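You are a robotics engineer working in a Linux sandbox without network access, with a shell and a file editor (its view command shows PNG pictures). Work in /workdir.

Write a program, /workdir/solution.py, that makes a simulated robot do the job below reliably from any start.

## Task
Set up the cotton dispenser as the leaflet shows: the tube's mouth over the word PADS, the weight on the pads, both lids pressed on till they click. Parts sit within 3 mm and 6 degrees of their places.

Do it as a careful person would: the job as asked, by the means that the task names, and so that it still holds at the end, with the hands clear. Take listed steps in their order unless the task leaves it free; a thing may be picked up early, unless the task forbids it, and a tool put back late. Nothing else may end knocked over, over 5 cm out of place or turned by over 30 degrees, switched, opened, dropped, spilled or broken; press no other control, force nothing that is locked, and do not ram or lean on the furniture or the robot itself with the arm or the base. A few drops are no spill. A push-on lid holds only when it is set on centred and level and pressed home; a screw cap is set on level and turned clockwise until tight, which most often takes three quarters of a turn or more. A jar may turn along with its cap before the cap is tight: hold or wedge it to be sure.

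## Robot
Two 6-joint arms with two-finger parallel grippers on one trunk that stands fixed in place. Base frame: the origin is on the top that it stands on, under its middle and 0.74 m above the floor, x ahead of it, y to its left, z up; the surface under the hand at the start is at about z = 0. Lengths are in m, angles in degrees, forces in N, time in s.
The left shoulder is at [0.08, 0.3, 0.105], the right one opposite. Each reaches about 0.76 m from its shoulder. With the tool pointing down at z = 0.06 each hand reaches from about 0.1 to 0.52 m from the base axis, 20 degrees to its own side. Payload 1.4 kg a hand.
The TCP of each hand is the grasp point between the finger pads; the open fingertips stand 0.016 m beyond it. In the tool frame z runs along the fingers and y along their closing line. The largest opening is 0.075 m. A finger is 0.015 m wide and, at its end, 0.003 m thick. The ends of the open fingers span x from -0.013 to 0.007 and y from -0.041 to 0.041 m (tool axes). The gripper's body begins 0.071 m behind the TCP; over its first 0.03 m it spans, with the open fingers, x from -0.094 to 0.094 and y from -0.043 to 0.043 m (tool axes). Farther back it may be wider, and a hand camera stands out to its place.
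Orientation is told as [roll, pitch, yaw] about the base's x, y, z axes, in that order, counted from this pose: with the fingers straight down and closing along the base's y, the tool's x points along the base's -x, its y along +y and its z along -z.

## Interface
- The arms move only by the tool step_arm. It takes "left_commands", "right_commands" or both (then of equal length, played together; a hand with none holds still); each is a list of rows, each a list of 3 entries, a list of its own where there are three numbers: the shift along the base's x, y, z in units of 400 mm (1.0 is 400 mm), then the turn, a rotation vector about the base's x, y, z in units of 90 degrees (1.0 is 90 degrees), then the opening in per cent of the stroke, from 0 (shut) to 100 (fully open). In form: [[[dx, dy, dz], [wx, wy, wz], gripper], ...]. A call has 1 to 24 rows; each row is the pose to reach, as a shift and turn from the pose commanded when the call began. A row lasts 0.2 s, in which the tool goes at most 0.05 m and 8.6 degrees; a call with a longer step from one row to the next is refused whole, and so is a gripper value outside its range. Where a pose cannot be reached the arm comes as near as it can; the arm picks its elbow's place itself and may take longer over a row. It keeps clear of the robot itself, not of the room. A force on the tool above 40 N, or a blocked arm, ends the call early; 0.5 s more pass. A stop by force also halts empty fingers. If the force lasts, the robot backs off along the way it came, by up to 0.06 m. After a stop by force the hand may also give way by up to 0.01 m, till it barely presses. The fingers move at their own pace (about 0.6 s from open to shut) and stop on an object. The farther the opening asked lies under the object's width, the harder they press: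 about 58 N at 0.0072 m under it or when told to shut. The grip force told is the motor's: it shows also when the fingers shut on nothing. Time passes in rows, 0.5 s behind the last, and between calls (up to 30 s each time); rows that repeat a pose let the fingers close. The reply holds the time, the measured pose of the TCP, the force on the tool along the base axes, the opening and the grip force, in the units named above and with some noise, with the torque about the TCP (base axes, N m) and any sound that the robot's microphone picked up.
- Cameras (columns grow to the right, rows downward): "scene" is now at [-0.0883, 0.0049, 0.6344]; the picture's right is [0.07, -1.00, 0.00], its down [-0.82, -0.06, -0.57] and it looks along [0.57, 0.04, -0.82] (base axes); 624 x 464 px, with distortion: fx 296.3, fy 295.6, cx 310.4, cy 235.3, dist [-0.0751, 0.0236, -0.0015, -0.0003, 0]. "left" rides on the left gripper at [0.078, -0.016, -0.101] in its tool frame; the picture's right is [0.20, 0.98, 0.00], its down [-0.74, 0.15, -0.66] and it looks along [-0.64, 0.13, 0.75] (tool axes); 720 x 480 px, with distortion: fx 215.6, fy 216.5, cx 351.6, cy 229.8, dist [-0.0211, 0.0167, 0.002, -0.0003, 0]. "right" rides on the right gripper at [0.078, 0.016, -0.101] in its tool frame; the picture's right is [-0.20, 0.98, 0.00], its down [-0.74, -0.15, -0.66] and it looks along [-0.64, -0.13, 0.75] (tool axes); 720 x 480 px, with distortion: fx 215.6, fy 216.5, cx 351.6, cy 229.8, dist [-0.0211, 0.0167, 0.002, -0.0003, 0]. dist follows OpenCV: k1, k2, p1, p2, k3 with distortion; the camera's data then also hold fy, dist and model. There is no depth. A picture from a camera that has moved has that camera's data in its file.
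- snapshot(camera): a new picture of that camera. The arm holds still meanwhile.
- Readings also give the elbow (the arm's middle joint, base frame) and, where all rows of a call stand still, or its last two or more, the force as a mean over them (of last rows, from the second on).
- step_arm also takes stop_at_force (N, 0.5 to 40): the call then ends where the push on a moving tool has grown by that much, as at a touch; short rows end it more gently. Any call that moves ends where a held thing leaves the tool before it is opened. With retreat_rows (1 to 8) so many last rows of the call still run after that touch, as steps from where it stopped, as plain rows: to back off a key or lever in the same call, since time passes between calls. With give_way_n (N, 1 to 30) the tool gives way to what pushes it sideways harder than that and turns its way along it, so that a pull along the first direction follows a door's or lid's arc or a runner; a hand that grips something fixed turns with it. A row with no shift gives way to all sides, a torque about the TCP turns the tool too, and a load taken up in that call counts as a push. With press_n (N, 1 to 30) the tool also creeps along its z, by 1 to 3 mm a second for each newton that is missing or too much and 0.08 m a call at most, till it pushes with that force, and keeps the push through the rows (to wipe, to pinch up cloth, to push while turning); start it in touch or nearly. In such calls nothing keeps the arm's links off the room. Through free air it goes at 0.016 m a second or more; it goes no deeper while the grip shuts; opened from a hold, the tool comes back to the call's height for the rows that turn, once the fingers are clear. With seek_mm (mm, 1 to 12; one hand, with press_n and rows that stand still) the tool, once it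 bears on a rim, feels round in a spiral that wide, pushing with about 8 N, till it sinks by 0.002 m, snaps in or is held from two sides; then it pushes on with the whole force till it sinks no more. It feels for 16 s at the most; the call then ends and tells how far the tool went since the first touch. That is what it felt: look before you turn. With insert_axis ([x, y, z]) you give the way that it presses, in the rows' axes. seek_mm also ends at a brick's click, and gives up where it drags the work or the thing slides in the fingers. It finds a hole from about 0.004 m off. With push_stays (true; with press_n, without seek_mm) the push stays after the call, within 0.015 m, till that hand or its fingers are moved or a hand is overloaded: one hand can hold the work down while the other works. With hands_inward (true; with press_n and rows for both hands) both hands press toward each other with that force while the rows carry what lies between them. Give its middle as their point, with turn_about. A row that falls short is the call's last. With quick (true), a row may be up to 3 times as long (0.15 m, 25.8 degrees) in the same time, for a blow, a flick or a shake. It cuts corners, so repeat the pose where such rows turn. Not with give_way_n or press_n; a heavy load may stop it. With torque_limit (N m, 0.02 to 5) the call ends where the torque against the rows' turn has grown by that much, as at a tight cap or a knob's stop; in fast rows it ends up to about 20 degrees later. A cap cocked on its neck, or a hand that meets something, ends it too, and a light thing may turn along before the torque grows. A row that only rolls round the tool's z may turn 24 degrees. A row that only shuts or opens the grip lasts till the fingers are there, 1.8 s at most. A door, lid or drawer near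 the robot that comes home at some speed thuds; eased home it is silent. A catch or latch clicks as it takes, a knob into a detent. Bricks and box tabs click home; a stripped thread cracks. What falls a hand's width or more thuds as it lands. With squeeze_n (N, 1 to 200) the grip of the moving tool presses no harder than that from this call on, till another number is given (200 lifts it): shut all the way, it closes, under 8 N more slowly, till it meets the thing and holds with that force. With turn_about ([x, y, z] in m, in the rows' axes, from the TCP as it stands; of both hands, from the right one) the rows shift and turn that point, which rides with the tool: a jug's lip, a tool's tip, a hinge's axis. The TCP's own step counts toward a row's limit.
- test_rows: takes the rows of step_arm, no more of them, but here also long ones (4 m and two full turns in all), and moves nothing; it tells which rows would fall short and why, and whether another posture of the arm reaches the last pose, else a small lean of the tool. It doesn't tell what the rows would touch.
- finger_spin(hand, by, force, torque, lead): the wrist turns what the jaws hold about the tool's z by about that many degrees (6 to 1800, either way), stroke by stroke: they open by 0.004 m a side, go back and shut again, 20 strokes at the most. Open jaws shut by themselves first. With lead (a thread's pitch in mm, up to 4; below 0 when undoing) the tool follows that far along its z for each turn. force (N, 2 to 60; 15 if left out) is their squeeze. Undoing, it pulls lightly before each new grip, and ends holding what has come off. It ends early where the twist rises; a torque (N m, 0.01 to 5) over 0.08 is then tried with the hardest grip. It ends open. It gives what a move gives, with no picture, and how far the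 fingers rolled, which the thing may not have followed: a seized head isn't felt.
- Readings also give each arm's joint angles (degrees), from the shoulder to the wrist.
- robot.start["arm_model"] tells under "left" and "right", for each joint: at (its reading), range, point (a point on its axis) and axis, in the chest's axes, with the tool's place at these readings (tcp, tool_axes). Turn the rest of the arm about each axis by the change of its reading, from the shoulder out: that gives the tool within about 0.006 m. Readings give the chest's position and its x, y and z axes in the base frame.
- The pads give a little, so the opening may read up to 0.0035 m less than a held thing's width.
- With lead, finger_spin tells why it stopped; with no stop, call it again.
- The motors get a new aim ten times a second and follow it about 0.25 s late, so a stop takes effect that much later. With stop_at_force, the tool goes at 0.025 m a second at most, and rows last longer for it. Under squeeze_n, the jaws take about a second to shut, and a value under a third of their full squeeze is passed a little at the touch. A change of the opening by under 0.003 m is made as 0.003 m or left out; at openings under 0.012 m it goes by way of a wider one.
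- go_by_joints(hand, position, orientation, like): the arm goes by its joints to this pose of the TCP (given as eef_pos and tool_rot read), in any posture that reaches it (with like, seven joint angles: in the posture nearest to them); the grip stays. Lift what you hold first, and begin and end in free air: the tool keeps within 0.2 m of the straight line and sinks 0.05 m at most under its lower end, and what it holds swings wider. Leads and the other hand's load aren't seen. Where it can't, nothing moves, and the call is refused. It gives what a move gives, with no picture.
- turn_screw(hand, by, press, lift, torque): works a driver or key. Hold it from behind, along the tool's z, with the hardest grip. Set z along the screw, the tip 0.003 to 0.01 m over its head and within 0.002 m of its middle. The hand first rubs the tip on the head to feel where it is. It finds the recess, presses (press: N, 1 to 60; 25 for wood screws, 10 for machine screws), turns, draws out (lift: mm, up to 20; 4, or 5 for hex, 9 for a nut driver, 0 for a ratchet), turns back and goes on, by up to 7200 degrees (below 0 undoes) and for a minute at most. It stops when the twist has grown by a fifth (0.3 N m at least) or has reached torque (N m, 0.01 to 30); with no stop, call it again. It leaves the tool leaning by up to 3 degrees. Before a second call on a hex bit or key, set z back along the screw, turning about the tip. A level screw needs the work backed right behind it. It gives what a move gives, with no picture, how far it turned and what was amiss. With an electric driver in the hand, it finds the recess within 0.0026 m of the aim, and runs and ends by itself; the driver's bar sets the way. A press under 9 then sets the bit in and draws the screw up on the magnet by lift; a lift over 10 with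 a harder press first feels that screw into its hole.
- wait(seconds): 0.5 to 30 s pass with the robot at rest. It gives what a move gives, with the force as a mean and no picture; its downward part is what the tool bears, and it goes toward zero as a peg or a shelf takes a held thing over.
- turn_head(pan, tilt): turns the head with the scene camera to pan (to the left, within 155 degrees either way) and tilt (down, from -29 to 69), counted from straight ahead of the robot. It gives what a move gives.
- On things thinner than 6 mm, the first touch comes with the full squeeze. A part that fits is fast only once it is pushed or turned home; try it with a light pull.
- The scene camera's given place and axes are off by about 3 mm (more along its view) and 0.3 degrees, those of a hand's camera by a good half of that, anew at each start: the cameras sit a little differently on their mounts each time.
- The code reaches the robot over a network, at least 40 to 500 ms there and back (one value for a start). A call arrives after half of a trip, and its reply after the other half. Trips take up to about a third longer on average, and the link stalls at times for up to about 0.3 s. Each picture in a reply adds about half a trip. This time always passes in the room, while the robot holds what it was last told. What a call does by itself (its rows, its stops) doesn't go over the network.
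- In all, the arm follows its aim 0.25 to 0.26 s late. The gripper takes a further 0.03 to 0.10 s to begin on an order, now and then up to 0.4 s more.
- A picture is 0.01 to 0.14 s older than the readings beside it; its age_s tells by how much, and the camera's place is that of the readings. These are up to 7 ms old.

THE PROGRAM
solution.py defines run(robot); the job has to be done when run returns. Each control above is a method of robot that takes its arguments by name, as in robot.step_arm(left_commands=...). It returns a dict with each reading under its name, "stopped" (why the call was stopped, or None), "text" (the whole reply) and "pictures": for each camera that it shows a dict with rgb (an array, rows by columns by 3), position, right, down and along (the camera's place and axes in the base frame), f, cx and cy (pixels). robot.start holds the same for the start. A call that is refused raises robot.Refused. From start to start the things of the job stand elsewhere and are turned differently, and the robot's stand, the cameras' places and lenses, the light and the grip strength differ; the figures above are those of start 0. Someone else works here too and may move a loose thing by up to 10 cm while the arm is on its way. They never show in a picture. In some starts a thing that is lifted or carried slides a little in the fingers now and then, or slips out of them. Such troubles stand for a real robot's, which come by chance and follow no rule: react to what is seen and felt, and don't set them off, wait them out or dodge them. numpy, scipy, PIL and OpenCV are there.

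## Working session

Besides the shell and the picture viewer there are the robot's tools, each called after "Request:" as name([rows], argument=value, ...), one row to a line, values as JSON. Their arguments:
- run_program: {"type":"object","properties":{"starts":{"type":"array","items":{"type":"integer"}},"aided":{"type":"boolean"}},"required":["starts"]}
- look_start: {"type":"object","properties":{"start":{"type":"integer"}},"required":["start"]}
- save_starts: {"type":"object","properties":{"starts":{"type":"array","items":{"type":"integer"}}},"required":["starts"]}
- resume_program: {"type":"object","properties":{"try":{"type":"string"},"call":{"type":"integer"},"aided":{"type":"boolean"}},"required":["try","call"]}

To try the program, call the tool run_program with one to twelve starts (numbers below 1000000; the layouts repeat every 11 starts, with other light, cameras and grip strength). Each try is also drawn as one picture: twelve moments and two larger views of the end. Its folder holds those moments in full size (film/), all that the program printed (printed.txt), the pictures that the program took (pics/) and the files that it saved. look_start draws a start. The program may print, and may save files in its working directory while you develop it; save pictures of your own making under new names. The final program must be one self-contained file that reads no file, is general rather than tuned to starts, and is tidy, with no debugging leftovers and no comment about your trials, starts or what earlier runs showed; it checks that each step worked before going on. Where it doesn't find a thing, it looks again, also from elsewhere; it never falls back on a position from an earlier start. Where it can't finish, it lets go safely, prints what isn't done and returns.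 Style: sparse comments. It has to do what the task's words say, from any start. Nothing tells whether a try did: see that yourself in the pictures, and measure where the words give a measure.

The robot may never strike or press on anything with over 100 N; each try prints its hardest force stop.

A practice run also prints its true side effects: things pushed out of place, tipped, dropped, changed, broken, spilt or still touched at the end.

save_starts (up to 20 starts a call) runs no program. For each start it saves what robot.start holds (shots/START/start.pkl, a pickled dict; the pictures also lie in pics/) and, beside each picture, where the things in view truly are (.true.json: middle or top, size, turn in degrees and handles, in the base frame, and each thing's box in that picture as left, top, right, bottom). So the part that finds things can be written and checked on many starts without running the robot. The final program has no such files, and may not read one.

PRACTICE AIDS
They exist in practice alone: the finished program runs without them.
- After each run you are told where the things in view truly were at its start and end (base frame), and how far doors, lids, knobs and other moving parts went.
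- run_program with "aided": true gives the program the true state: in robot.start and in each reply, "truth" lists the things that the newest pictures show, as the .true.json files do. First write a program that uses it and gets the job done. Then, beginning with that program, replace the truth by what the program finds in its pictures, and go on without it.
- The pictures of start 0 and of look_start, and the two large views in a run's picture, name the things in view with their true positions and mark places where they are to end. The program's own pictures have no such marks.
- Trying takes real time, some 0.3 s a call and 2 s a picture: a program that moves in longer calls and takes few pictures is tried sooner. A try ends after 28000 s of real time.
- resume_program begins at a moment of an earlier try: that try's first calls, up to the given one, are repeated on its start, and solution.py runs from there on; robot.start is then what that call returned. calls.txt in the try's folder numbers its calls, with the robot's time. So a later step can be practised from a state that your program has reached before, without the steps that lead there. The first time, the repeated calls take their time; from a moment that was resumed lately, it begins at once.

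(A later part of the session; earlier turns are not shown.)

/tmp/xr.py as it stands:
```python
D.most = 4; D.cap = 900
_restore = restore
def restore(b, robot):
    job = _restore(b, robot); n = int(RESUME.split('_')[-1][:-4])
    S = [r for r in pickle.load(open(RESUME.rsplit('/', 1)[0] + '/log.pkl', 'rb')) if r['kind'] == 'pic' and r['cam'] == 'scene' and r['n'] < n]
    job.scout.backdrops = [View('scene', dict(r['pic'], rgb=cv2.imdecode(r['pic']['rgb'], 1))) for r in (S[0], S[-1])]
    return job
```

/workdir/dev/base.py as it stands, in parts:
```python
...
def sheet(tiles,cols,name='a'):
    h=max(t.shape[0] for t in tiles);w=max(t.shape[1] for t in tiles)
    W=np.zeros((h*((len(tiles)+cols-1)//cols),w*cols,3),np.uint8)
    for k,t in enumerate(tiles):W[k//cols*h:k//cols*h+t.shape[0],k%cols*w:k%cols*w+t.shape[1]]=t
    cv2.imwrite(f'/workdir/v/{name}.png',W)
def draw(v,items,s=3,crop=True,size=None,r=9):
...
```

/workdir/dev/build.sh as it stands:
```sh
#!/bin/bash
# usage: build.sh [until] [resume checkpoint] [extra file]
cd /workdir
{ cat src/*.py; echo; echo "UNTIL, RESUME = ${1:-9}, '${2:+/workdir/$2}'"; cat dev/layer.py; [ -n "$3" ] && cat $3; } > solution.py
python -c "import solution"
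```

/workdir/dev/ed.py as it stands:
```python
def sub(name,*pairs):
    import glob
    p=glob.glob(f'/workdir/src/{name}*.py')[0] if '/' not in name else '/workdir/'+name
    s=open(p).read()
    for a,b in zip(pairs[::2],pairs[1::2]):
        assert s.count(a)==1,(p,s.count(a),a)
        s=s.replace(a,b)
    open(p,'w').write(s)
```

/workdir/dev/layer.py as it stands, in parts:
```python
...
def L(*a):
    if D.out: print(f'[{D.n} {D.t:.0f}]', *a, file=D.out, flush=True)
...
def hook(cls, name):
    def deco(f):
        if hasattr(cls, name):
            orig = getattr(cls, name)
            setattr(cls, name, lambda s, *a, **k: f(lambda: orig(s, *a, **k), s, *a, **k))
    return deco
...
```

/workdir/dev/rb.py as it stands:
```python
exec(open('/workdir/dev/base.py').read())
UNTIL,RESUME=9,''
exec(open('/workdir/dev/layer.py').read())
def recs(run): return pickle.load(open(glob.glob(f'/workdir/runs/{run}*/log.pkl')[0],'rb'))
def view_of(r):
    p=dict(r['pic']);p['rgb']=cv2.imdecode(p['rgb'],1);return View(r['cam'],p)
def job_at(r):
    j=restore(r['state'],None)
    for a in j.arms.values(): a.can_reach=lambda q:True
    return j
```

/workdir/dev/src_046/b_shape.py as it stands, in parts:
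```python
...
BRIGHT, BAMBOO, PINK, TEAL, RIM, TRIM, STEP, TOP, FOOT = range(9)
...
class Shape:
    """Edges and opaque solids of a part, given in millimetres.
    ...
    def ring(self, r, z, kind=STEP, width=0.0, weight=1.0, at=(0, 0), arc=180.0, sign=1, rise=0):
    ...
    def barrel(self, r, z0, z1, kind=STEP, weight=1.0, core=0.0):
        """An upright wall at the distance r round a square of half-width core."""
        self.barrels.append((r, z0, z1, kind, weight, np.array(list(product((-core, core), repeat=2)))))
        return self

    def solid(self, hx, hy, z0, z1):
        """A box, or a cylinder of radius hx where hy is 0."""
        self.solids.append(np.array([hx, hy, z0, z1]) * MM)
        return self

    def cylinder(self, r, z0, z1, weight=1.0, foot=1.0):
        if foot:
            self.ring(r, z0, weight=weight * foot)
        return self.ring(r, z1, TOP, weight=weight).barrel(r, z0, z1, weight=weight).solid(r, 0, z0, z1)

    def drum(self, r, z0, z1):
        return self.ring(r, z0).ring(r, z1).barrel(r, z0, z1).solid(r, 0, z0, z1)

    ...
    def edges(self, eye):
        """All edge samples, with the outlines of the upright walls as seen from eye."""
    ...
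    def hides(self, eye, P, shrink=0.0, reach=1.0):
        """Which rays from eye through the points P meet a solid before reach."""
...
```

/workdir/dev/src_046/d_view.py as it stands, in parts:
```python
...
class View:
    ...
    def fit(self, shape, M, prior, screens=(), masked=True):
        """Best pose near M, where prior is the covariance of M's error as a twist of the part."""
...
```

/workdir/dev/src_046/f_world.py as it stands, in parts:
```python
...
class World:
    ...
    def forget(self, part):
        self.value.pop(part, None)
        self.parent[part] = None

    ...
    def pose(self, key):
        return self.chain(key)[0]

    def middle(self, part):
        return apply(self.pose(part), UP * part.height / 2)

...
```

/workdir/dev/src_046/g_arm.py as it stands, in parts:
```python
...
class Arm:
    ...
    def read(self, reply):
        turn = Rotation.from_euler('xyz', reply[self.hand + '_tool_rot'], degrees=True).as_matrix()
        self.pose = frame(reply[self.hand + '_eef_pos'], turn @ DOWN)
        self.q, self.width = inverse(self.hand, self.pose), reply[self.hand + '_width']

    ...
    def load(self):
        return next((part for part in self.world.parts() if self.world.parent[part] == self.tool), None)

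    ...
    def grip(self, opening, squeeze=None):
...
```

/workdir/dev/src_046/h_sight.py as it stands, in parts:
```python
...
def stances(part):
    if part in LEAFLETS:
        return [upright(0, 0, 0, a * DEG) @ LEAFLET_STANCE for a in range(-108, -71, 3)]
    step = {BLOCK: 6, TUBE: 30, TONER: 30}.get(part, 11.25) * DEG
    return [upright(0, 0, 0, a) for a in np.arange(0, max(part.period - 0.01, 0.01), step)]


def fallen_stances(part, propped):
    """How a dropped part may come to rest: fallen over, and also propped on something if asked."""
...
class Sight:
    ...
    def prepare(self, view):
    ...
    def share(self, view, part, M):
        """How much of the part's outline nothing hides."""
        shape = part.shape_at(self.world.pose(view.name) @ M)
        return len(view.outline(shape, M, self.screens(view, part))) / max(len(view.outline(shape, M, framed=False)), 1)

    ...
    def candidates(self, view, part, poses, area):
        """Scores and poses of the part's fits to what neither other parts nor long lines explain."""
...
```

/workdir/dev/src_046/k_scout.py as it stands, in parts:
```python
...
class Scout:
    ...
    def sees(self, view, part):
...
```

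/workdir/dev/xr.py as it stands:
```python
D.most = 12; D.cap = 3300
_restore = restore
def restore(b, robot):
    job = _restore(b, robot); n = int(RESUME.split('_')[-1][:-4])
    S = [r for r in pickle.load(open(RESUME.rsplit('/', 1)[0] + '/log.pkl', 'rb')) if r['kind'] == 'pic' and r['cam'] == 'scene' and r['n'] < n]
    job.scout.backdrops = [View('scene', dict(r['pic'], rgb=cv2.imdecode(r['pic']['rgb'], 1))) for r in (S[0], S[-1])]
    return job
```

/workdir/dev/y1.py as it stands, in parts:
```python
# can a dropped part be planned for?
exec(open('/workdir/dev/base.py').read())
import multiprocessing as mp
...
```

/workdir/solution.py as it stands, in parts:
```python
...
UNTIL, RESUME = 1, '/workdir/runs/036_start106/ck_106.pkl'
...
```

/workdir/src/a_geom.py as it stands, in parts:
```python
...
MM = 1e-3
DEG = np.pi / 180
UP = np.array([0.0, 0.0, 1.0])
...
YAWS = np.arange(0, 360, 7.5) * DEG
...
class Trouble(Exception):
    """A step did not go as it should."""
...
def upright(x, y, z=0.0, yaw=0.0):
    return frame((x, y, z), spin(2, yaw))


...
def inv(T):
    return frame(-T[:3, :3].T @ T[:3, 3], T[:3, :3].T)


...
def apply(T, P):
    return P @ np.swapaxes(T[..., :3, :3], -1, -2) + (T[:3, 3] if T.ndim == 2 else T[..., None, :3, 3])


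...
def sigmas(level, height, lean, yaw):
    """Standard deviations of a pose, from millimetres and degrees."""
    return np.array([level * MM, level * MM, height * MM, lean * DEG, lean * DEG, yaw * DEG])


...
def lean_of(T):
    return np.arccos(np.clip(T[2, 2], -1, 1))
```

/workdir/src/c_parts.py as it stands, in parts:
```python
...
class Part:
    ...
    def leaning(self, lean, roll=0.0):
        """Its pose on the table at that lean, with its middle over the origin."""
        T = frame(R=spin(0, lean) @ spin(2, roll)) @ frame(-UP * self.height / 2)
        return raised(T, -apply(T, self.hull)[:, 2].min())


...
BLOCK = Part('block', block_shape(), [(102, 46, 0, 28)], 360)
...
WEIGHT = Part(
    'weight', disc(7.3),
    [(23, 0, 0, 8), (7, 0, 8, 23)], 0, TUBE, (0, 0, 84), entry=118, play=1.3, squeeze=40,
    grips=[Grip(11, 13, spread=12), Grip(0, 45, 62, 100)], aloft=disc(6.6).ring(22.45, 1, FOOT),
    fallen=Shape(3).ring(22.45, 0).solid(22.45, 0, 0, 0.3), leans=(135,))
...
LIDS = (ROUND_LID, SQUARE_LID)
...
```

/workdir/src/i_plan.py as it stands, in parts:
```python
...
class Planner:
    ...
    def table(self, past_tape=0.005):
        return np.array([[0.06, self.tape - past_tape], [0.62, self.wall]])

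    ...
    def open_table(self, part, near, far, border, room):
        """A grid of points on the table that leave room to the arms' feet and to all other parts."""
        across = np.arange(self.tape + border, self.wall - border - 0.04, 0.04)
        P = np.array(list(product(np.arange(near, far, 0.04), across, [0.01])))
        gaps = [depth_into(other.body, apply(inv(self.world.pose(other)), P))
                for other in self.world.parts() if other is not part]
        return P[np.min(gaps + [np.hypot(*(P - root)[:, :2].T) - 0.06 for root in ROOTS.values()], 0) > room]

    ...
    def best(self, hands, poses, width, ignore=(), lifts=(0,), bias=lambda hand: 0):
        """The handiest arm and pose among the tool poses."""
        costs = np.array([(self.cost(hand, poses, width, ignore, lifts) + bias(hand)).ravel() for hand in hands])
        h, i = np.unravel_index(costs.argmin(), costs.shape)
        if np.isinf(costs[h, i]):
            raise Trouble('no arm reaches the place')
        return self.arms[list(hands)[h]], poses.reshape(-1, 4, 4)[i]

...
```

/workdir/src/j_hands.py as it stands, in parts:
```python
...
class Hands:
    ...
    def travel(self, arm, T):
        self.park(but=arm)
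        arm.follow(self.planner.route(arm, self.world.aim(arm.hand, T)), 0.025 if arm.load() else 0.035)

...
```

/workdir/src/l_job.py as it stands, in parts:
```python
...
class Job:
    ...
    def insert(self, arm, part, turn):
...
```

```bash
cd /workdir && cat > dev/x5.py <<'E'

# ---- practice: put the flat parts down on their heads (dev only)
FLIP = [WEIGHT, *LIDS] if not RESUME else [*LIDS]
@hook(Hands, 'travel')
def _(go, s, arm, T):
    part = arm.load()
    if part not in FLIP: return go()
    FLIP.remove(part); w, p = s.world, s.planner
    P = p.open_table(part, .2, .4, .08, .07); P = P[np.linalg.norm(P - w.middle(part), axis=1).argsort()[:14]]
    G = np.array([upright(x, y, z, yaw) @ part.leaning(lean * DEG) for x, y, _ in P for yaw in YAWS[::4] for z in (.01, .03, .05, .07) for lean in (100, 115)])
    G = (G[:, None] @ upright(0, 0, 0, YAWS[::6])).reshape(-1, 4, 4)
    _, T = p.best([arm.hand], G @ inv(w.value[part]), .04, [part], (0, .04), lambda hand: 100 * G[:, 2, 3])
    s.travel(arm, T)
    L('!! DROPPED', part.name, 'from', (w.pose(part)[:3, 3] / MM).round(), lean_of(w.pose(part)) / DEG)
    arm.grip(.06)
    raise Trouble('practice drop')
E
sed 's/D.most = 12; D.cap = 3300/D.most = 8; D.cap = 1300/' dev/xr.py | cat - dev/x5.py > /tmp/xr.py && dev/build.sh 7 runs/036_start105/ck_226.pkl /tmp/xr.py
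```

```text
(no output)
```

Request:
resume_program(try="036_start105", call=226, aided=true)

```text
start 105: the program ran to its end; ended at 1227 s after 236 calls; force stops 0; side effects: none; picture: runs/048_start105/film.png
truly, at the start (base frame, m): dispenser block middle [0.386, 0.102, 0.014], turned -98.0 degrees; pad tube middle [0.376, 0.277, 0.059], turned -47.0 degrees; cotton pad stack middle [0.339, 0.415, 0.033], turned -74.0 degrees; steel weight middle [0.177, 0.238, 0.012], turned -91.0 degrees; square bud jar middle [0.385, -0.144, 0.044], turned -80.0 degrees; cotton bud sheaf middle [0.416, -0.295, 0.037], turned -59.0 degrees; toner bottle middle [0.505, -0.193, 0.053], turned -54.0 degrees; round bamboo lid middle [0.232, 0.362, 0.014], turned -112.0 degrees; square bamboo lid middle [0.28, -0.154, 0.014], turned -54.0 degrees; wipe drawer middle [0.445, -0.372, 0.015], turned -89.0 degrees; wipe drawer middle [0.29, -0.37, 0.015], turned -92.0 degrees; wipe drawer middle [0.285, -0.46, 0.015], turned -88.0 degrees; green unit frame middle [0.388, -0.555, 0.059], turned -90.0 degrees; dispenser leaflet middle [0.581, 0.127, 0.133], turned -91.0 degrees; drawer unit leaflet middle [0.599, -0.645, 0.133], turned -90.0 degrees
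truly, at the end (base frame, m): dispenser block middle [0.386, 0.102, 0.014], turned -98.0 degrees; pad tube middle [0.394, 0.163, 0.073], turned -98.0 degrees; cotton pad stack middle [0.395, 0.163, 0.065], turned -52.0 degrees; steel weight middle [0.312, 0.181, 0.012], turned -138.0 degrees; square bud jar middle [0.385, -0.144, 0.044], turned -80.0 degrees; toner bottle middle [0.505, -0.193, 0.053], turned -54.0 degrees; round bamboo lid middle [0.207, 0.377, 0.014], turned -111.0 degrees; square bamboo lid middle [0.28, -0.154, 0.014], turned -54.0 degrees; dispenser leaflet middle [0.581, 0.127, 0.133], turned -91.0 degrees
Setback: the weight is nowhere to be seen.
Setback: the weight is nowhere to be seen.
```

```bash
cd /workdir && grep -e weight -e cands -e "!!" runs/048_start105/out.txt | cut -c1-150 | head -50; echo; awk -F'[[ ]' '$2>=226 && $2<=273' runs/036_start105/out.txt | grep -e weight -e cands | cut -c1-150 | tail -12; ls runs/048_start105/pics | grep png | head -8 | tr '\n' ' '
```

```text
[226 476] == step weight real 362s
[228 476]     cands [(0.17, 366, 153)]
[228 476]     obs scene weight True q0.49 s4 n79 d [  0.8   1.2  -1.2 -12.4   4.8   0. ] err [ 56.2 -24.6 130.1] 0.0
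[228 476]   search scene weight True 0.1s err [ 56.2 -24.6 130.1] 0.0
[231 480]     obs left weight False q0.26 s4 n79 q0.39 s17 n78 d [0. 0. 0. 0. 0. 0.] err [ 56.2 -24.7 130.1] 0.0
[231 480]     cands []
[231 480]   search left weight False 0.0s err [ 56.2 -24.7 130.1] 0.0
[231 480]     cands [(-0.09, 309, 189), (-0.1, 306, 190), (-0.14, 291, 177), (-0.16, 321, 175)]
[231 480]     cands [(-0.03, 351, 145), (-0.07, 353, 59), (-0.08, 345, 61), (-0.09, 424, 93)]
[231 480]   search left weight False 3.6s err [ 56.2 -24.7 130.1] 0.0
[234 487]     obs left weight False q0.20 s14 n78 q0.25 s4 n78 d [0. 0. 0. 0. 0. 0.] err [ 56.2 -24.7 130.1] -0.0
[234 487]     cands []
[234 487]   search left weight False 0.0s err [ 56.2 -24.7 130.1] -0.0
[234 487]     cands [(-0.02, 310, 190), (-0.06, 309, 193), (-0.18, 289, 175), (-0.18, 319, 171)]
[234 487]     cands [(0.0, 425, 93), (-0.07, 353, 147), (-0.09, 354, 61), (-0.11, 406, 71)]
[234 487]     obs left weight False q0.28 s7 n60 d [0. 0. 0. 0. 0. 0.] err [112.8 -88.2  27.5] 0.0
[234 487]   search left weight False 3.5s err [ 56.2 -24.7 130.1] -0.0
[237 493]     cands []
[237 493]   search left weight False 0.0s 
[237 493]     cands [(0.0, 281, -310), (-0.03, 305, 190), (-0.03, 306, 191), (-0.04, 268, -310)]
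[237 493]     obs left weight False q0.27 s0 n30 d [0. 0. 0. 0. 0. 0.] err [ -31.3 -490.8   -0.5] 0.0
[237 493]   search left weight False 7.8s 
[243 513]     cands []
[243 513]   search right weight False 0.0s 
[243 513]     cands [(-0.14, 550, 353), (-0.17, 535, 336), (-0.17, 471, 300), (-0.19, 537, 331)]
[243 513]   search right weight False 4.2s 
[246 522]     cands []
[246 522]   search right weight False 0.1s 
[246 522]     cands [(0.25, 601, -101), (0.07, 615, -38), (0.05, 603, -40), (0.04, 593, -40)]
[246 522]     obs right weight True q0.86 s5 n41 d [  2.6   4.7  -0.1  -1.4  -0.2 -23.9] err [ 291.2 -285.8    1.8] 0.0
[246 522]   search right weight True 7.3s err [ 291.2 -285.8    1.8] 0.0
[249 533]     obs right weight False q0.20 s0 n47 q0.22 s1 n47 d [0. 0. 0. 0. 0. 0.] err [ 291.2 -286.1    1.8] -0.0
[249 533]     cands []
[249 533]   search right weight False 0.0s err [ 291.2 -286.1    1.8] -0.0
[249 533]     cands [(-0.22, 554, -80), (-0.22, 557, -81), (-0.24, 606, -67), (-0.26, 608, -67)]
[249 533]     cands [(-0.35, 520, -145), (-0.36, 487, -160)]
[249 533]   search right weight False 3.3s err [ 291.2 -286.1    1.8] -0.0
[252 539]     obs right weight False q0.17 s10 n47 q0.18 s8 n47 d [0. 0. 0. 0. 0. 0.] err [ 291.1 -286.3    1.8] 0.0
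[252 539]     cands []
[252 539]   search right weight False 0.0s err [ 291.1 -286.3    1.8] 0.0
[252 539]     cands [(-0.22, 506, -154), (-0.26, 513, -155), (-0.26, 620, -73), (-0.27, 617, -72)]
[252 539]     cands [(-0.29, 553, -192), (-0.29, 537, -180), (-0.32, 519, -111), (-0.32, 484, -113)]
[252 539]   search right weight False 3.4s err [ 291.1 -286.3    1.8] 0.0
[255 547]     cands []
[255 547]   search right weight False 0.0s 
[255 547]     cands [(-0.0, 312, 175), (-0.09, 319, 164), (-0.12, 297, 174), (-0.16, 295, 163)]
[255 547]   search right weight False 5.7s 
[258 556]     cands []
[258 556]   search right weight False 0.0s 
[258 556]     cands [(-0.12, 475, -178), (-0.16, 479, -174), (-0.22, 562, -303), (-0.22, 117, 244)]

[258 559]   search right weight False 42.3s 
[263 580]     cands []
[263 580]   search left weight False 0.0s 
[263 580]     cands [(-0.08, 489, 346), (-0.1, 320, 481), (-0.11, 491, 345), (-0.16, 549, 464)]
[263 580]   search left weight False 14.5s 
[268 593]     cands [(-0.05, 387, 154), (-0.08, 374, 185)]
[268 593]   search right weight False 0.6s 
[268 593]     cands [(0.08, 319, 178), (-0.06, 615, -282), (-0.14, 455, -285), (-0.17, 318, 169)]
[268 593]     obs right weight True q0.60 s0 n47 d [ 0.3  1.4 -0.4 -0.2 -0.4 -2.2] err [0.8 2.5 1.4] -0.0
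[268 593]   search right weight True 19.8s err [0.8 2.5 1.4] -0.0
[273 612]     obs left weight True q0.55 s4 n47 q0.55 s3 n47 d [ 0.   1.  -0.2 -0.8 -1.2  0.1] err [1.1 3.3 0.9] 0.0
[273 612] == pick weight real 1235s
261_scene.png 262_scene.png 265_left.png 268_left.png 271_left.png 278_right.png 281_right.png 285_right.png 
```

```bash
cd /workdir && cat > dev/y6.py <<'E'
exec(open('/workdir/dev/rb.py').read())
A=[r for r in recs('036_start105') if r['kind']=='pic']
r=next(r for r in A if r['n']>277);w=job_at(r).world;B=inv(w.pose(BLOCK))@w.pose(WEIGHT);print(w.pose(WEIGHT))
tiles=[];keep=[]
for r in [r for r in recs('048_start105') if r['kind']=='pic']+[r for r in A if 226<r['n']<281]:
    j=job_at(r);w=j.world;w.forget(WEIGHT);v=j.sight.prepare(view_of(r));j.scout.sees(v,BLOCK)
    M=inv(w.pose(v.name))@w.pose(BLOCK)@B
    if np.linalg.norm(M[:3,3])<.36 and j.sight.share(v,WEIGHT,M)>.6:
        f=v.fit(WEIGHT.fallen,M,np.diag(sigmas(2,2,2,2)**2));print(r['n'],f and round(f.quality,2),end=' | ')
        keep.append((r,w.pose(BLOCK)@B))
        if len(tiles)<20: tiles.append(draw(v,[(WEIGHT.fallen,M)],size=230,r=6))
pickle.dump(keep,open('/tmp/wk.pkl','wb'))
sheet(tiles,5)
E
python dev/y6.py
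```

```text
[[-0.57 -0.6  -0.56  0.32]
 [-0.82  0.42  0.39  0.18]
 [-0.    0.68 -0.73  0.02]
 [ 0.    0.    0.    1.  ]]
231 0.71 | 234 0.6 | 237 0.56 | 280 0.33 | 299 0.57 | 302 0.55 | 312 0.57 | 355 0.39 | 367 0.53 | 370 0.65 | 381 0.64 | 386 0.58 | 391 0.66 | 416 0.4 | 461 0.5 | 231 0.68 | 234 0.68 | 237 0.53 | 273 0.57 | 277 0.78 | 279 0.51 | 
```

View /workdir/v/a.png

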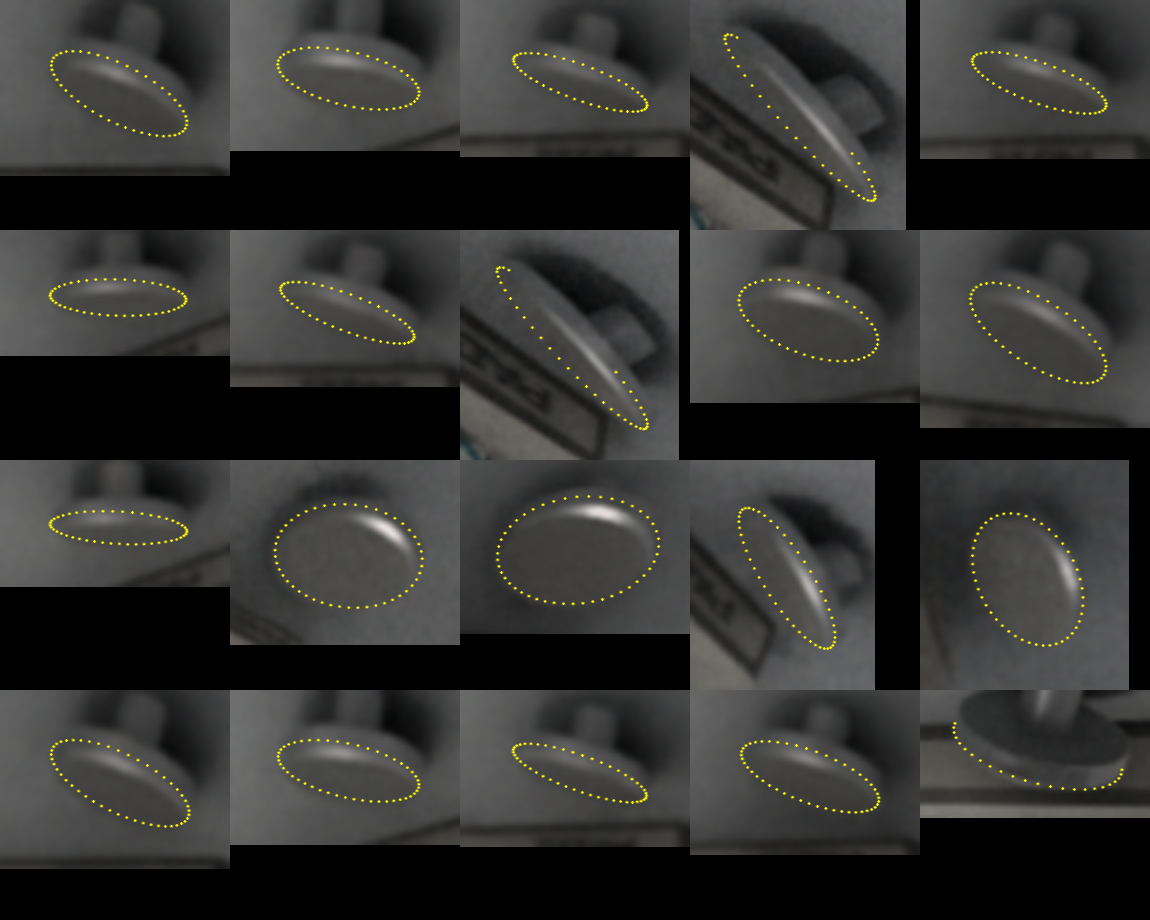

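```bash
cd /workdir && cat > dev/y7.py <<'E'
exec(open('/workdir/dev/rb.py').read())
import multiprocessing as mp
cv2.setNumThreads(1)
K=pickle.load(open('/tmp/wk.pkl','rb'))[:19];K=K[:15]+K[18:]
MODELS=[WEIGHT.fallen,
 Shape(3).drum(22.45,.5,6.6).ring(6.6,23).barrel(6.3,7,23).solid(6.6,0,6.6,23),
 Shape(3).ring(22.45,.5).ring(22.45,6.6,BRIGHT).solid(22.45,0,.5,6.6).ring(6.6,23,BRIGHT).barrel(6.3,7,23,BRIGHT).solid(6.6,0,6.6,23),
 Shape(3,BRIGHT).ring(22.45,6.6).solid(22.45,0,.5,6.6).ring(6.6,23).barrel(6.3,7,23).solid(6.6,0,6.6,23).ring(22.45,.5,BRIGHT,sign=-1)]
def one(a):
    r,T=a;out='%d '%r['n']
    for m in MODELS:
        WEIGHT.fallen=m
        j=job_at(r);w=j.world;w.forget(WEIGHT);v=j.sight.prepare(view_of(r));j.scout.sees(v,BLOCK);c=apply(T,UP*.0115)
        C=j.sight.candidates(v,WEIGHT,stances(WEIGHT)+fallen_stances(WEIGHT,False),j.planner.table())
        d=lambda X:np.linalg.norm(apply(X,UP*.0115)-c)/MM
        near=max([x for x in C if d(x[1])<20],key=lambda x:x[0],default=None);far=max([x[0] for x in C if d(x[1])>=20],default=-1)
        out+='| %5.2f a%3.0f g%5.2f '%(near[0] if near else -1,np.arccos(near[1][:3,2]@T[:3,2])/DEG if near else 0,far)
    return out
with mp.Pool(2) as P:
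    for o in P.imap(one,K): print(o,flush=True)
E
export OMP_NUM_THREADS=1 OPENBLAS_NUM_THREADS=1; python dev/y7.py
```

```text
231 | -0.12 a  4 g 0.00 | -1.00 a  0 g 0.01 | -1.00 a  0 g 0.00 |  0.10 a  4 g-0.02 
234 | -0.02 a 13 g 0.13 | -1.00 a  0 g-0.08 | -1.00 a  0 g 0.00 |  0.06 a  4 g 0.05 
237 | -0.01 a  4 g-0.03 | -1.00 a  0 g-0.03 |  0.01 a  4 g-0.04 |  0.08 a  4 g-0.04 
280 | -1.00 a  0 g 0.03 | -1.00 a  0 g 0.03 |  0.02 a  4 g 0.03 | -0.15 a 72 g 0.03 
299 | -0.03 a  4 g-0.03 | -0.09 a  4 g-0.03 |  0.00 a  4 g-0.03 |  0.09 a  4 g-0.03 
302 | -0.05 a  4 g-0.08 | -1.00 a  0 g-0.08 | -1.00 a  0 g-0.09 | -0.02 a  4 g-0.03 
312 | -0.05 a  4 g-0.06 | -0.13 a 13 g-0.05 | -0.02 a  4 g-0.01 |  0.03 a  4 g-0.03 
355 | -1.00 a  0 g 0.02 | -1.00 a  0 g 0.02 |  0.00 a  4 g 0.03 | -0.16 a 72 g 0.03 
367 | -0.02 a  4 g 0.04 | -1.00 a  0 g-0.04 | -1.00 a  0 g 0.05 | -1.00 a  0 g-0.00 
370 | -0.10 a  4 g 0.01 | -1.00 a  0 g-0.00 | -0.02 a  4 g 0.03 |  0.06 a  4 g 0.02 
381 | -0.08 a 20 g-0.06 | -0.09 a  4 g-0.08 |  0.06 a  4 g-0.06 |  0.07 a  4 g-0.04 
386 |  0.04 a  4 g-0.00 | -0.02 a  4 g-0.06 | -0.00 a  4 g-0.05 | -0.07 a  4 g-0.06 
391 |  0.13 a  4 g-0.04 | -1.00 a  0 g 0.04 | -0.04 a 13 g 0.03 | -1.00 a  0 g-0.05 
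416 | -0.14 a 13 g 0.05 | -1.00 a  0 g 0.01 | -0.06 a 30 g-0.00 | -1.00 a  0 g-0.06 
461 |  0.00 a 13 g-0.07 | -0.07 a  4 g-0.01 | -0.01 a  4 g 0.02 | -0.23 a 72 g-0.14 
273 | -0.08 a 13 g-0.01 | -0.08 a  4 g-0.04 |  0.01 a  4 g-0.03 | -0.23 a 72 g-0.02 
```

```bash
cd /workdir && python - <<'E'
s=open('dev/y7.py').read()
a=s.index("MODELS=");b=s.index("def one")
s=s[:a]+'''def m(r,z,w,k,skin=BRIGHT): return Shape(3,skin).ring(22.45,z,weight=w).solid(22.45,0,0,z).ring(6.6,23,weight=k).barrel(6.3,7,23,weight=k).solid(6.6,0,z,23).ring(r,0,BRIGHT,sign=-1)
MODELS=[m(20.8,6.6,1,1),m(22.45,5,1,1),m(21.7,6,.7,.7),m(22.45,6.6,.5,.7)]
'''+s[b:]
open('dev/y7.py','w').write(s)
E
export OMP_NUM_THREADS=1 OPENBLAS_NUM_THREADS=1; python dev/y7.py
```

```text
231 |  0.23 a  4 g 0.13 |  0.10 a  4 g-0.02 |  0.15 a  4 g 0.07 |  0.19 a  4 g-0.02 
234 | -1.00 a  0 g 0.14 |  0.09 a  4 g 0.00 | -1.00 a  0 g 0.07 |  0.17 a  4 g 0.03 
237 |  0.19 a  4 g-0.00 |  0.12 a  4 g-0.04 |  0.15 a  4 g-0.04 |  0.17 a  4 g-0.04 
280 |  0.17 a  4 g 0.03 | -0.14 a  4 g 0.03 | -1.00 a  0 g 0.03 | -0.09 a 72 g 0.03 
299 |  0.14 a  4 g 0.01 |  0.07 a  4 g-0.03 |  0.07 a  4 g-0.03 |  0.10 a  4 g-0.03 
302 | -1.00 a  0 g 0.05 | -0.01 a  4 g-0.00 | -1.00 a  0 g 0.01 | -0.07 a 87 g-0.03 
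312 |  0.19 a  4 g-0.01 |  0.05 a  4 g-0.04 |  0.07 a  4 g-0.03 |  0.11 a  4 g-0.06 
355 |  0.16 a  4 g 0.03 | -0.12 a  4 g 0.03 | -0.01 a  4 g 0.03 | -0.10 a 72 g 0.03 
367 | -1.00 a  0 g 0.06 | -1.00 a  0 g-0.01 | -1.00 a  0 g 0.11 | -1.00 a  0 g 0.03 
370 |  0.21 a  4 g 0.02 |  0.10 a  4 g 0.02 |  0.14 a  4 g 0.10 |  0.18 a  4 g-0.06 
381 |  0.14 a  4 g-0.01 |  0.10 a  4 g-0.05 |  0.13 a  4 g-0.03 |  0.14 a  4 g-0.05 
386 |  0.09 a 30 g-0.13 | -0.06 a  4 g-0.06 |  0.15 a 30 g-0.16 | -1.00 a  0 g 0.05 
391 | -1.00 a  0 g 0.06 | -0.05 a  4 g-0.05 | -0.03 a 13 g 0.07 | -1.00 a  0 g 0.07 
416 | -1.00 a  0 g 0.05 | -1.00 a  0 g 0.00 | -1.00 a  0 g 0.06 | -0.01 a 72 g-0.00 
461 |  0.17 a 30 g-0.18 | -0.23 a137 g-0.15 |  0.04 a 30 g-0.13 | -0.23 a137 g-0.02 
273 |  0.02 a 29 g 0.03 | -0.04 a 29 g-0.01 | -1.00 a  0 g 0.02 | -0.00 a 81 g-0.03 
```

```bash
cd /workdir && python - <<'E'
import sys,re; sys.path.insert(0,'dev')
from ed import sub
sub('c_', "    fallen=Shape(3).ring(22.45, 0).solid(22.45, 0, 0, 0.3), leans=(135,))", """    fallen=Shape(3, BRIGHT).ring(20.8, 0, BRIGHT, sign=-1).ring(22.45, 6.6).solid(22.45, 0, 0, 6.6)
    .ring(6.6, 23).barrel(6.3, 7, 23).solid(6.6, 0, 6.6, 23), leans=(135,))""")
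E
python - <<'E'
exec(open('/workdir/dev/base.py').read())
s=WEIGHT.fallen;eye=np.array([.2,0,.02]);E=s.edges(eye);print(len(s.rows),len(E),(~s.hides(eye,E[:,:3],.1*MM))[len(s.rows):])
E
```

```text
105 115 [False False False False False False False False False False]
```

```bash
cd /workdir && python - <<'E'
s=open('dev/y7.py').read()
a=s.index("def m(");b=s.index("def one")
s=s[:a]+'''def m(r=20.8,z=6.6): return Shape(3,BRIGHT).ring(22.45,z).solid(22.45,0,0,z).ring(r,0,BRIGHT,sign=-1)
MODELS=[m().cylinder(6.6,6.6,23,foot=0),m().cylinder(6.3,6.6,22.3,foot=0),m(),m(21.2,7).cylinder(6.6,7,23,foot=0)]
'''+s[b:]
open('dev/y7.py','w').write(s)
E
export OMP_NUM_THREADS=1 OPENBLAS_NUM_THREADS=1; python dev/y7.py
```

```text
231 |  0.24 a  4 g 0.06 |  0.26 a  4 g 0.05 |  0.24 a  4 g 0.34 |  0.28 a  4 g 0.08 
234 |  0.21 a  4 g-0.03 | -1.00 a  0 g 0.09 | -1.00 a  0 g 0.14 |  0.26 a  4 g 0.08 
237 |  0.20 a  4 g-0.02 |  0.22 a  4 g-0.01 |  0.19 a  4 g 0.11 |  0.25 a  4 g-0.04 
280 |  0.16 a  4 g 0.03 |  0.15 a  4 g 0.03 | -1.00 a  0 g 0.09 |  0.18 a  4 g 0.03 
299 |  0.16 a  4 g 0.02 |  0.19 a  4 g-0.00 | -1.00 a  0 g 0.11 |  0.21 a  4 g-0.03 
302 | -1.00 a  0 g-0.07 | -1.00 a  0 g-0.09 | -1.00 a  0 g 0.11 | -1.00 a  0 g-0.09 
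312 |  0.21 a  4 g-0.01 |  0.22 a  4 g-0.01 |  0.06 a 13 g 0.18 |  0.23 a  4 g 0.01 
355 |  0.17 a  4 g 0.03 |  0.20 a  4 g 0.03 | -0.34 a 72 g 0.08 |  0.22 a  4 g 0.03 
367 | -1.00 a  0 g 0.01 | -1.00 a  0 g 0.01 | -1.00 a  0 g 0.16 | -1.00 a  0 g-0.06 
370 |  0.24 a  4 g 0.02 |  0.25 a  4 g 0.02 |  0.21 a  4 g 0.25 |  0.27 a  4 g-0.02 
381 |  0.16 a  4 g-0.00 |  0.18 a  4 g-0.06 | -1.00 a  0 g 0.10 |  0.17 a  4 g-0.02 
386 |  0.09 a 30 g-0.17 |  0.09 a 30 g-0.13 |  0.09 a 30 g-0.06 |  0.08 a 30 g-0.09 
391 | -1.00 a  0 g 0.02 | -1.00 a  0 g 0.04 |  0.12 a  4 g 0.10 |  0.06 a 13 g 0.06 
416 | -1.00 a  0 g 0.04 | -1.00 a  0 g 0.05 | -1.00 a  0 g 0.06 | -1.00 a  0 g 0.05 
461 |  0.17 a 30 g-0.18 |  0.17 a 30 g-0.18 |  0.17 a 30 g-0.09 |  0.20 a 13 g-0.18 
273 | -0.09 a 29 g 0.02 | -0.06 a 29 g-0.00 | -1.00 a  0 g 0.11 | -0.11 a 29 g-0.03 
```

```bash
cd /workdir && python - <<'E'
import sys,re; sys.path.insert(0,'dev')
from ed import sub
sub('c_', """.ring(20.8, 0, BRIGHT, sign=-1).ring(22.45, 6.6).solid(22.45, 0, 0, 6.6)
    .ring(6.6, 23).barrel(6.3, 7, 23).solid(6.6, 0, 6.6, 23)""", """.ring(21.2, 0, BRIGHT, sign=-1).ring(22.45, 7).solid(22.45, 0, 0, 7)
    .cylinder(6.6, 7, 23, foot=0)""")
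E
dev/build.sh 7 runs/036_start105/ck_226.pkl /tmp/xr.py
```

```text
(no output)
```

Request:
resume_program(try="036_start105", call=226, aided=true)

```text
start 105: the program ran to its end; ended at 1557 s after 461 calls; force stops 0; side effects: none; picture: runs/049_start105/film.png
truly, at the start (base frame, m): dispenser block middle [0.386, 0.102, 0.014], turned -98.0 degrees; pad tube middle [0.376, 0.277, 0.059], turned -47.0 degrees; cotton pad stack middle [0.339, 0.415, 0.033], turned -74.0 degrees; steel weight middle [0.177, 0.238, 0.012], turned -91.0 degrees; square bud jar middle [0.385, -0.144, 0.044], turned -80.0 degrees; cotton bud sheaf middle [0.416, -0.295, 0.037], turned -59.0 degrees; toner bottle middle [0.505, -0.193, 0.053], turned -54.0 degrees; round bamboo lid middle [0.232, 0.362, 0.014], turned -112.0 degrees; square bamboo lid middle [0.28, -0.154, 0.014], turned -54.0 degrees; wipe drawer middle [0.445, -0.372, 0.015], turned -89.0 degrees; wipe drawer middle [0.29, -0.37, 0.015], turned -92.0 degrees; wipe drawer middle [0.285, -0.46, 0.015], turned -88.0 degrees; green unit frame middle [0.388, -0.555, 0.059], turned -90.0 degrees; dispenser leaflet middle [0.581, 0.127, 0.133], turned -91.0 degrees; drawer unit leaflet middle [0.599, -0.645, 0.133], turned -90.0 degrees
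truly, at the end (base frame, m): dispenser block middle [0.386, 0.102, 0.014], turned -98.0 degrees; pad tube middle [0.394, 0.163, 0.073], turned -98.0 degrees; cotton pad stack middle [0.395, 0.163, 0.065], turned -52.0 degrees; steel weight middle [0.393, 0.163, 0.109], turned 159.0 degrees; square bud jar middle [0.385, 0.096, 0.058], turned -8.0 degrees; cotton bud sheaf middle [0.385, 0.097, 0.056], turned 3.0 degrees; toner bottle middle [0.505, -0.193, 0.053], turned -54.0 degrees; round bamboo lid middle [0.394, 0.163, 0.139], turned 166.0 degrees; square bamboo lid middle [0.086, -0.156, 0.016], turned -139.0 degrees
Setback: the weight does not show between the fingers.
Setback: the weight does not show between the fingers.
Setback: no arm reaches the place.
Setback: practice drop.
Setback: the right arm was stopped (stopped in row 1 (right hand): the held thing left the tool; the commanded pose is now the measured one).
Setback: the right arm was stopped (stopped in row 1 (right hand): the held thing left the tool; the commanded pose is now the measured one).
Setback: the square lid is not where it was.
Setback: no arm can bring the square lid to its place.
```

```bash
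cd /workdir && grep -e "obs.* weight" -e "search.*weight True" -e "!!" -e "plan " -e TROUBLE -e "== " -e "grip (0," runs/049_start105/out.txt | cut -c1-140 | sed -n '1,/step round lid/p' | head -60; echo ...; sed -n '/DROPPED square/,$p' runs/049_start105/out.txt | grep -e "obs.* square" -e "search.*square.*True" -e "!!" -e "plan " -e TROUBLE -e "grip (0," -e "lower rest" | cut -c1-150 | head -42
```

```text
[226 476] == step tube real 3s
[226 476] == step pad stack real 3s
[226 476] == step weight real 3s
[228 476]     obs scene weight True q0.51 s4 n79 d [  0.2   1.1  -0.8 -12.    5.7   0. ] err [ 55.8 -24.8 130.5] 0.0
[228 476]   search scene weight True 0.1s err [ 55.8 -24.8 130.5] 0.0
[231 480]     obs left weight False q0.27 s8 n79 q0.34 s21 n77 d [0. 0. 0. 0. 0. 0.] err [ 55.8 -24.9 130.5] -0.0
[231 480]     obs left weight True q0.68 s0 n70 d [-2.  -1.7 -0.4 -0.  -0.1 -1.8] err [2.7 2.4 1.5] 0.0
[231 480]   search left weight True 4.1s err [2.7 2.4 1.5] 0.0
[234 487]     obs left weight True q0.52 s0 n69 q0.52 s0 n69 d [ 0.2  0.  -0.2 -0.1 -0.1 -0. ] err [2.9 2.3 1.3] -0.0
[234 487] plan left cost 3.8 grip 1 roll 0 [0.24 0.18 0.02]
[234 487] == pick weight real 27s
[238 497]     obs left weight None q0.32 s1 n63 q0.33 s1 n63 d [0. 0. 0. 0. 0. 0.] err [2.9 2.3 1.3] -0.0
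[240 499]     obs left weight None q0.31 s1 n64 q0.31 s1 n63 d [0. 0. 0. 0. 0. 0.] err [2.9 2.3 1.3] 0.0
[240 499] TROUBLE pick the weight does not show between the fingers
[240 499] TROUBLE step the weight does not show between the fingers
[240 499] == recover None real 38s
[245 509] == step weight real 46s
[246 509]     obs scene weight True q0.47 s1 n71 q0.47 s1 n69 d [-0.1  0.1  0.2  0.1  0.2 -0.1] err [2.8 2.4 1.5] -0.0
[250 515]     obs left weight True q0.48 s0 n70 q0.49 s0 n70 d [ 0.1 -0.1 -0.2 -0.1 -0.1 -0. ] err [2.9 2.4 1.4] -0.0
[250 515] plan left cost 3.6 grip 1 roll 0 [0.24 0.18 0.02]
[250 515] == pick weight real 57s
[254 524]     obs left weight None q0.29 s1 n63 q0.32 s1 n63 d [0. 0. 0. 0. 0. 0.] err [2.9 2.4 1.4] -0.0
[256 527]     obs left weight None q0.29 s4 n63 q0.33 s1 n63 d [0. 0. 0. 0. 0. 0.] err [2.9 2.4 1.4] 0.0
[256 527] TROUBLE pick the weight does not show between the fingers
[256 527] TROUBLE step the weight does not show between the fingers
[256 527] == recover None real 68s
[261 536] == step weight real 74s
[262 536]     obs scene weight True q0.52 s1 n71 q0.51 s0 n71 d [ 0.1 -0.  -0.1  0.1  0.1  0. ] err [2.9 2.4 1.3] 0.0
[266 543]     obs left weight True q0.58 s0 n68 q0.58 s0 n68 d [ 0.2  0.  -0.4 -0.  -0.1 -0.1] err [3.1 2.4 1. ] 0.0
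[266 543] plan left cost 4.7 grip 1 roll 0 [0.2  0.18 0.02]
[266 543] == pick weight real 88s
[270 554]     obs left weight None q0.29 s1 n63 q0.29 s0 n62 d [0. 0. 0. 0. 0. 0.] err [3.1 2.4 1. ] 0.0
[272 556]     obs left weight True q0.30 s3 n63 q0.34 s2 n63 d [-2.5  1.   1.   0.1  0.2  1. ] err [0.7 3.3 1.8] 0.0
[276 563]    grip (0, 40) width 44.3 37.7
[277 566] == set_down weight real 108s
[281 572]     obs left weight True q0.30 s3 n52 q0.39 s3 n52 d [-0.8 -0.8 -5.6  1.8 -0.1  0.3] err [ 2.1  0.7 -2. ] -0.0
[286 580]     obs scene weight None  d [0. 0. 0. 0. 0. 0.] err [ 3.  13.4  7.9] 0.0
[290 585]     obs left weight None q0.36 s19 n81 q0.36 s5 n81 d [0. 0. 0. 0. 0. 0.] err [ 3.1 13.2  7.9] 0.0
[295 596]     obs right weight False q0.12 s6 n78 q0.38 s10 n79 d [0. 0. 0. 0. 0. 0.] err [ 3.1 13.2  7.9] -0.0
[295 596]     obs right weight True q0.71 s0 n60 d [ 0.  -0.4 -0.   0.  -0.   0. ] err [ 1.9 -0.3 -0.5] -0.0
[295 596]   search right weight True 5.5s err [ 1.9 -0.3 -0.5] -0.0
[298 606]     obs scene weight True q0.78 s0 n23 d [ 0.6 -0.4 -0.  -0.   0.  -0.9] err [-3.9 -4.   1.7] -0.0
[298 606]   search scene weight True 10.0s err [-3.9 -4.   1.7] -0.0
[301 622]     obs left weight False q0.13 s11 n61 q0.25 s11 n38 d [0. 0. 0. 0. 0. 0.] err [-3.9 -4.   1.7] 0.0
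[301 622]     obs left weight True q0.73 s2 n61 d [-0.   1.3 -0.9 -0.  -0.1 -0. ] err [ 2.1 -1.3 -0.6] -0.0
[301 622]   search left weight True 5.5s err [ 2.1 -1.3 -0.6] -0.0
[306 638]     obs right weight True q0.65 s1 n58 q0.65 s0 n58 d [-0.1  0.4  0.3 -0.   0.  -0. ] err [ 2.  -1.  -0.5] -0.0
[306 638] plan left cost 2.4 grip 0 roll 0 False
[306 638] == pick weight real 194s
[313 652]     obs left weight True q0.86 s0 n56 q0.86 s0 n56 d [-0.2  0.   0.3 -0.   0.1 -0. ] err [ 2.  -1.  -0.5] -0.0
[315 654]     obs left weight True q0.79 s1 n52 q0.80 s1 n52 d [-0.6  0.2  0.2  0.  -0.   0. ] err [ 2.  -0.9 -0.5] -0.0
[319 661]    grip (0, 40) width 12.8 36.4
[320 663] == insert weight real 218s
[323 668]     obs left weight True q0.59 s1 n62 q0.58 s0 n62 d [ 0.8  0.1  0.3 -0.1 -0.1 -0. ] err [1.6 1.2 0.7] -0.0
[326 672]     obs left weight True q0.58 s0 n62 q0.59 s0 n62 d [ 0.1 -0.  -0.  -0.  -0.1 -0. ] err [1.7 0.7 0.8] 0.0
[329 676]     obs left weight True q0.55 s0 n62 q0.55 s0 n62 d [ 0.1  0.  -0.   0.  -0.1 -0. ] err [1.8 1.6 0.6] -0.0
[333 682]     obs left weight True q0.49 s0 n62 q0.50 s0 n62 d [-0.  0.  0. -0.  0.  0.] err [1.7 1.  0.7] 0.0
[336 686]     obs left weight True q0.54 s1 n78 d [-0.5 -0.2  0.  -0.1 -0.1  0. ] err [3.  1.1 0.8] -0.0
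[336 686] == true in block [-61.4  -1.6  95. ] yaw 0.0 est in home [  0.26  -0.42  84.     0.02  -0.18 104.87]
[336 686] == step round lid real 252s
...
[541 1008] !! DROPPED square lid from [ 228. -113.   93.] 100.04612412878784
[542 1010] TROUBLE insert practice drop
[542 1010] TROUBLE step practice drop
[551 1024]     obs scene square lid True q0.80 s1 n88 d [ 0.3  1.5 -0.5 -0.2 -1.1 -8.1] err [ 3.3 -4.5  1.7] 2.7
[551 1024]   search scene square lid True 21.7s err [ 3.3 -4.5  1.7] 2.7
[554 1051]     obs left square lid None q0.42 s1 n113 q0.42 s0 n113 d [0. 0. 0. 0. 0. 0.] err [ 3.3 -4.5  1.7] 2.7
[561 1065]     obs right square lid False q0.24 s13 n111 q0.25 s2 n113 d [0. 0. 0. 0. 0. 0.] err [ 3.3 -4.5  1.7] 2.7
[561 1065]     obs right square lid True q0.64 s3 n95 d [-0.5 -1.3  1.8  0.   0.2 -5.4] err [6.4 3.2 0.1] 0.7
[561 1065]   search right square lid True 7.5s err [6.4 3.2 0.1] 0.7
[573 1138]     obs left square lid True q0.49 s2 n77 d [ 8.4 -3.2  0.7 -1.  -0.3 -3.6] err [ 447.9 -137.3    2.2] -30.9
[573 1138]   search left square lid True 34.1s err [ 447.9 -137.3    2.2] -30.9
[578 1176]     obs right square lid False q0.02 s0 n113 q0.06 s9 n113 d [0. 0. 0. 0. 0. 0.] err [ 447.5 -136.7    2.2] -30.9
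[581 1187]     obs right square lid False q0.03 s0 n103 q0.03 s0 n107 d [0. 0. 0. 0. 0. 0.] err [ 447.9 -136.3    2.1] -30.8
[612 1348]     obs left square lid True q0.59 s7 n96 d [ 1.   0.8  2.9 -0.1  0.4 -5.1] err [ 3.1 -4.2  0.1] 0.9
[612 1348]   search left square lid True 15.5s err [ 3.1 -4.2  0.1] 0.9
[615 1366]     obs left square lid True q0.48 s3 n111 q0.48 s2 n111 d [-0.2 -1.2  1.4 -0.3  0.1 -0.1] err [ 3.2 -4.4  0.2] 0.8
[615 1366] plan right cost 0.5 grip 0 roll -0 [ 0.2  -0.09  0.  ]
[623 1402]     obs right square lid True q0.54 s23 n108 q0.53 s20 n108 d [ 0.7  3.   5.7 -0.  -0.2  0.4] err [ 3.8 -2.   0.4] 1.2
[625 1404]     obs right square lid True q0.52 s11 n106 q0.53 s4 n106 d [-0.8  1.6  1.3 -0.  -0.1 -0.2] err [ 4.2 -3.3  0.5] 1.0
[630 1413]   lower rest [-0.09  3.88  3.44 -2.25  0.89  0.11]
[631 1415] !! moved square lid [0.078, -0.135, 0.015] [0.09, -0.141, 0.014] tilt 180 yaw -141.0 -145.0
[631 1415] !! step_arm ['stopped in row 1 (right hand): the held thing left the tool; the commanded pose is now the measured one']
[631 1415] TROUBLE pick the right arm was stopped (stopped in row 1 (right hand): the held thing left the tool; the commanded pose is now the measured
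[631 1415] TROUBLE step the right arm was stopped (stopped in row 1 (right hand): the held thing left the tool; the commanded pose is now the measured
[638 1426]     obs scene square lid True q0.27 s18 n110 q0.77 s9 n111 d [ 9.9 -5.1  0.1  0.   0.  -4.6] err [ 4.1 -4.4  0.5] 0.4
[638 1426] plan right cost 5.7 grip 0 roll -0 False
[642 1445]     obs right square lid True q0.30 s2 n102 q0.52 s19 n117 d [-0.4  3.7  4.4 -0.2  0.5  0. ] err [ 4.5 -0.7  0.8] 0.4
[644 1447]     obs right square lid True q0.49 s6 n113 q0.51 s6 n113 d [ 0.1 -1.1  1.5 -0.1  0.1  0.2] err [ 4.8 -1.5  0.9] 0.6
[654 1465]   lower rest [-1.05  4.67  1.98  1.1   0.99  0.19]
[655 1467] !! moved square lid [0.093, -0.136, 0.015] [0.087, -0.156, 0.016] tilt 143 yaw -145.0 -138.0
[655 1467] !! step_arm ['stopped in row 1 (right hand): the held thing left the tool; the commanded pose is now the measured one']
[655 1467] TROUBLE pick the right arm was stopped (stopped in row 1 (right hand): the held thing left the tool; the commanded pose is now the measured
[655 1467] TROUBLE step the right arm was stopped (stopped in row 1 (right hand): the held thing left the tool; the commanded pose is now the measured
[663 1480]     obs scene square lid True q0.03 s0 n111 q0.77 s20 n111 d [ -5.7 -16.5   0.1  -0.    0.    5.7] err [ 3.2 -3.  -1. ] 0.3
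[663 1480] plan right cost 1.2 grip 0 roll -0 [ 0.24 -0.09  0.  ]
[667 1510]     obs right square lid False q0.23 s14 n108 q0.25 s15 n108 d [0. 0. 0. 0. 0. 0.] err [ 3.2 -3.  -1. ] 0.3
[667 1510]     obs right square lid True q0.64 s1 n108 d [ 0.4  1.  -0.3  0.  -0.8 -6.7] err [ 3.6 -2.3 -0.1] 2.0
[667 1510]   search right square lid True 11.0s err [ 3.6 -2.3 -0.1] 2.0
[667 1510] TROUBLE pick the square lid is not where it was
[667 1510] TROUBLE step the square lid is not where it was
[674 1532]     obs scene square lid True q0.90 s1 n88 q0.90 s0 n88 d [-0.9 -0.3 -0.3 -0.2 -0.1 -0. ] err [ 2.8 -2.7 -0.4] 1.8
[679 1541]     obs right square lid True q0.61 s7 n129 q0.61 s1 n129 d [ 1.4  2.2 -0.2 -0.1  0.2 -0.2] err [ 2.9 -2.3 -0.2] 1.1
```

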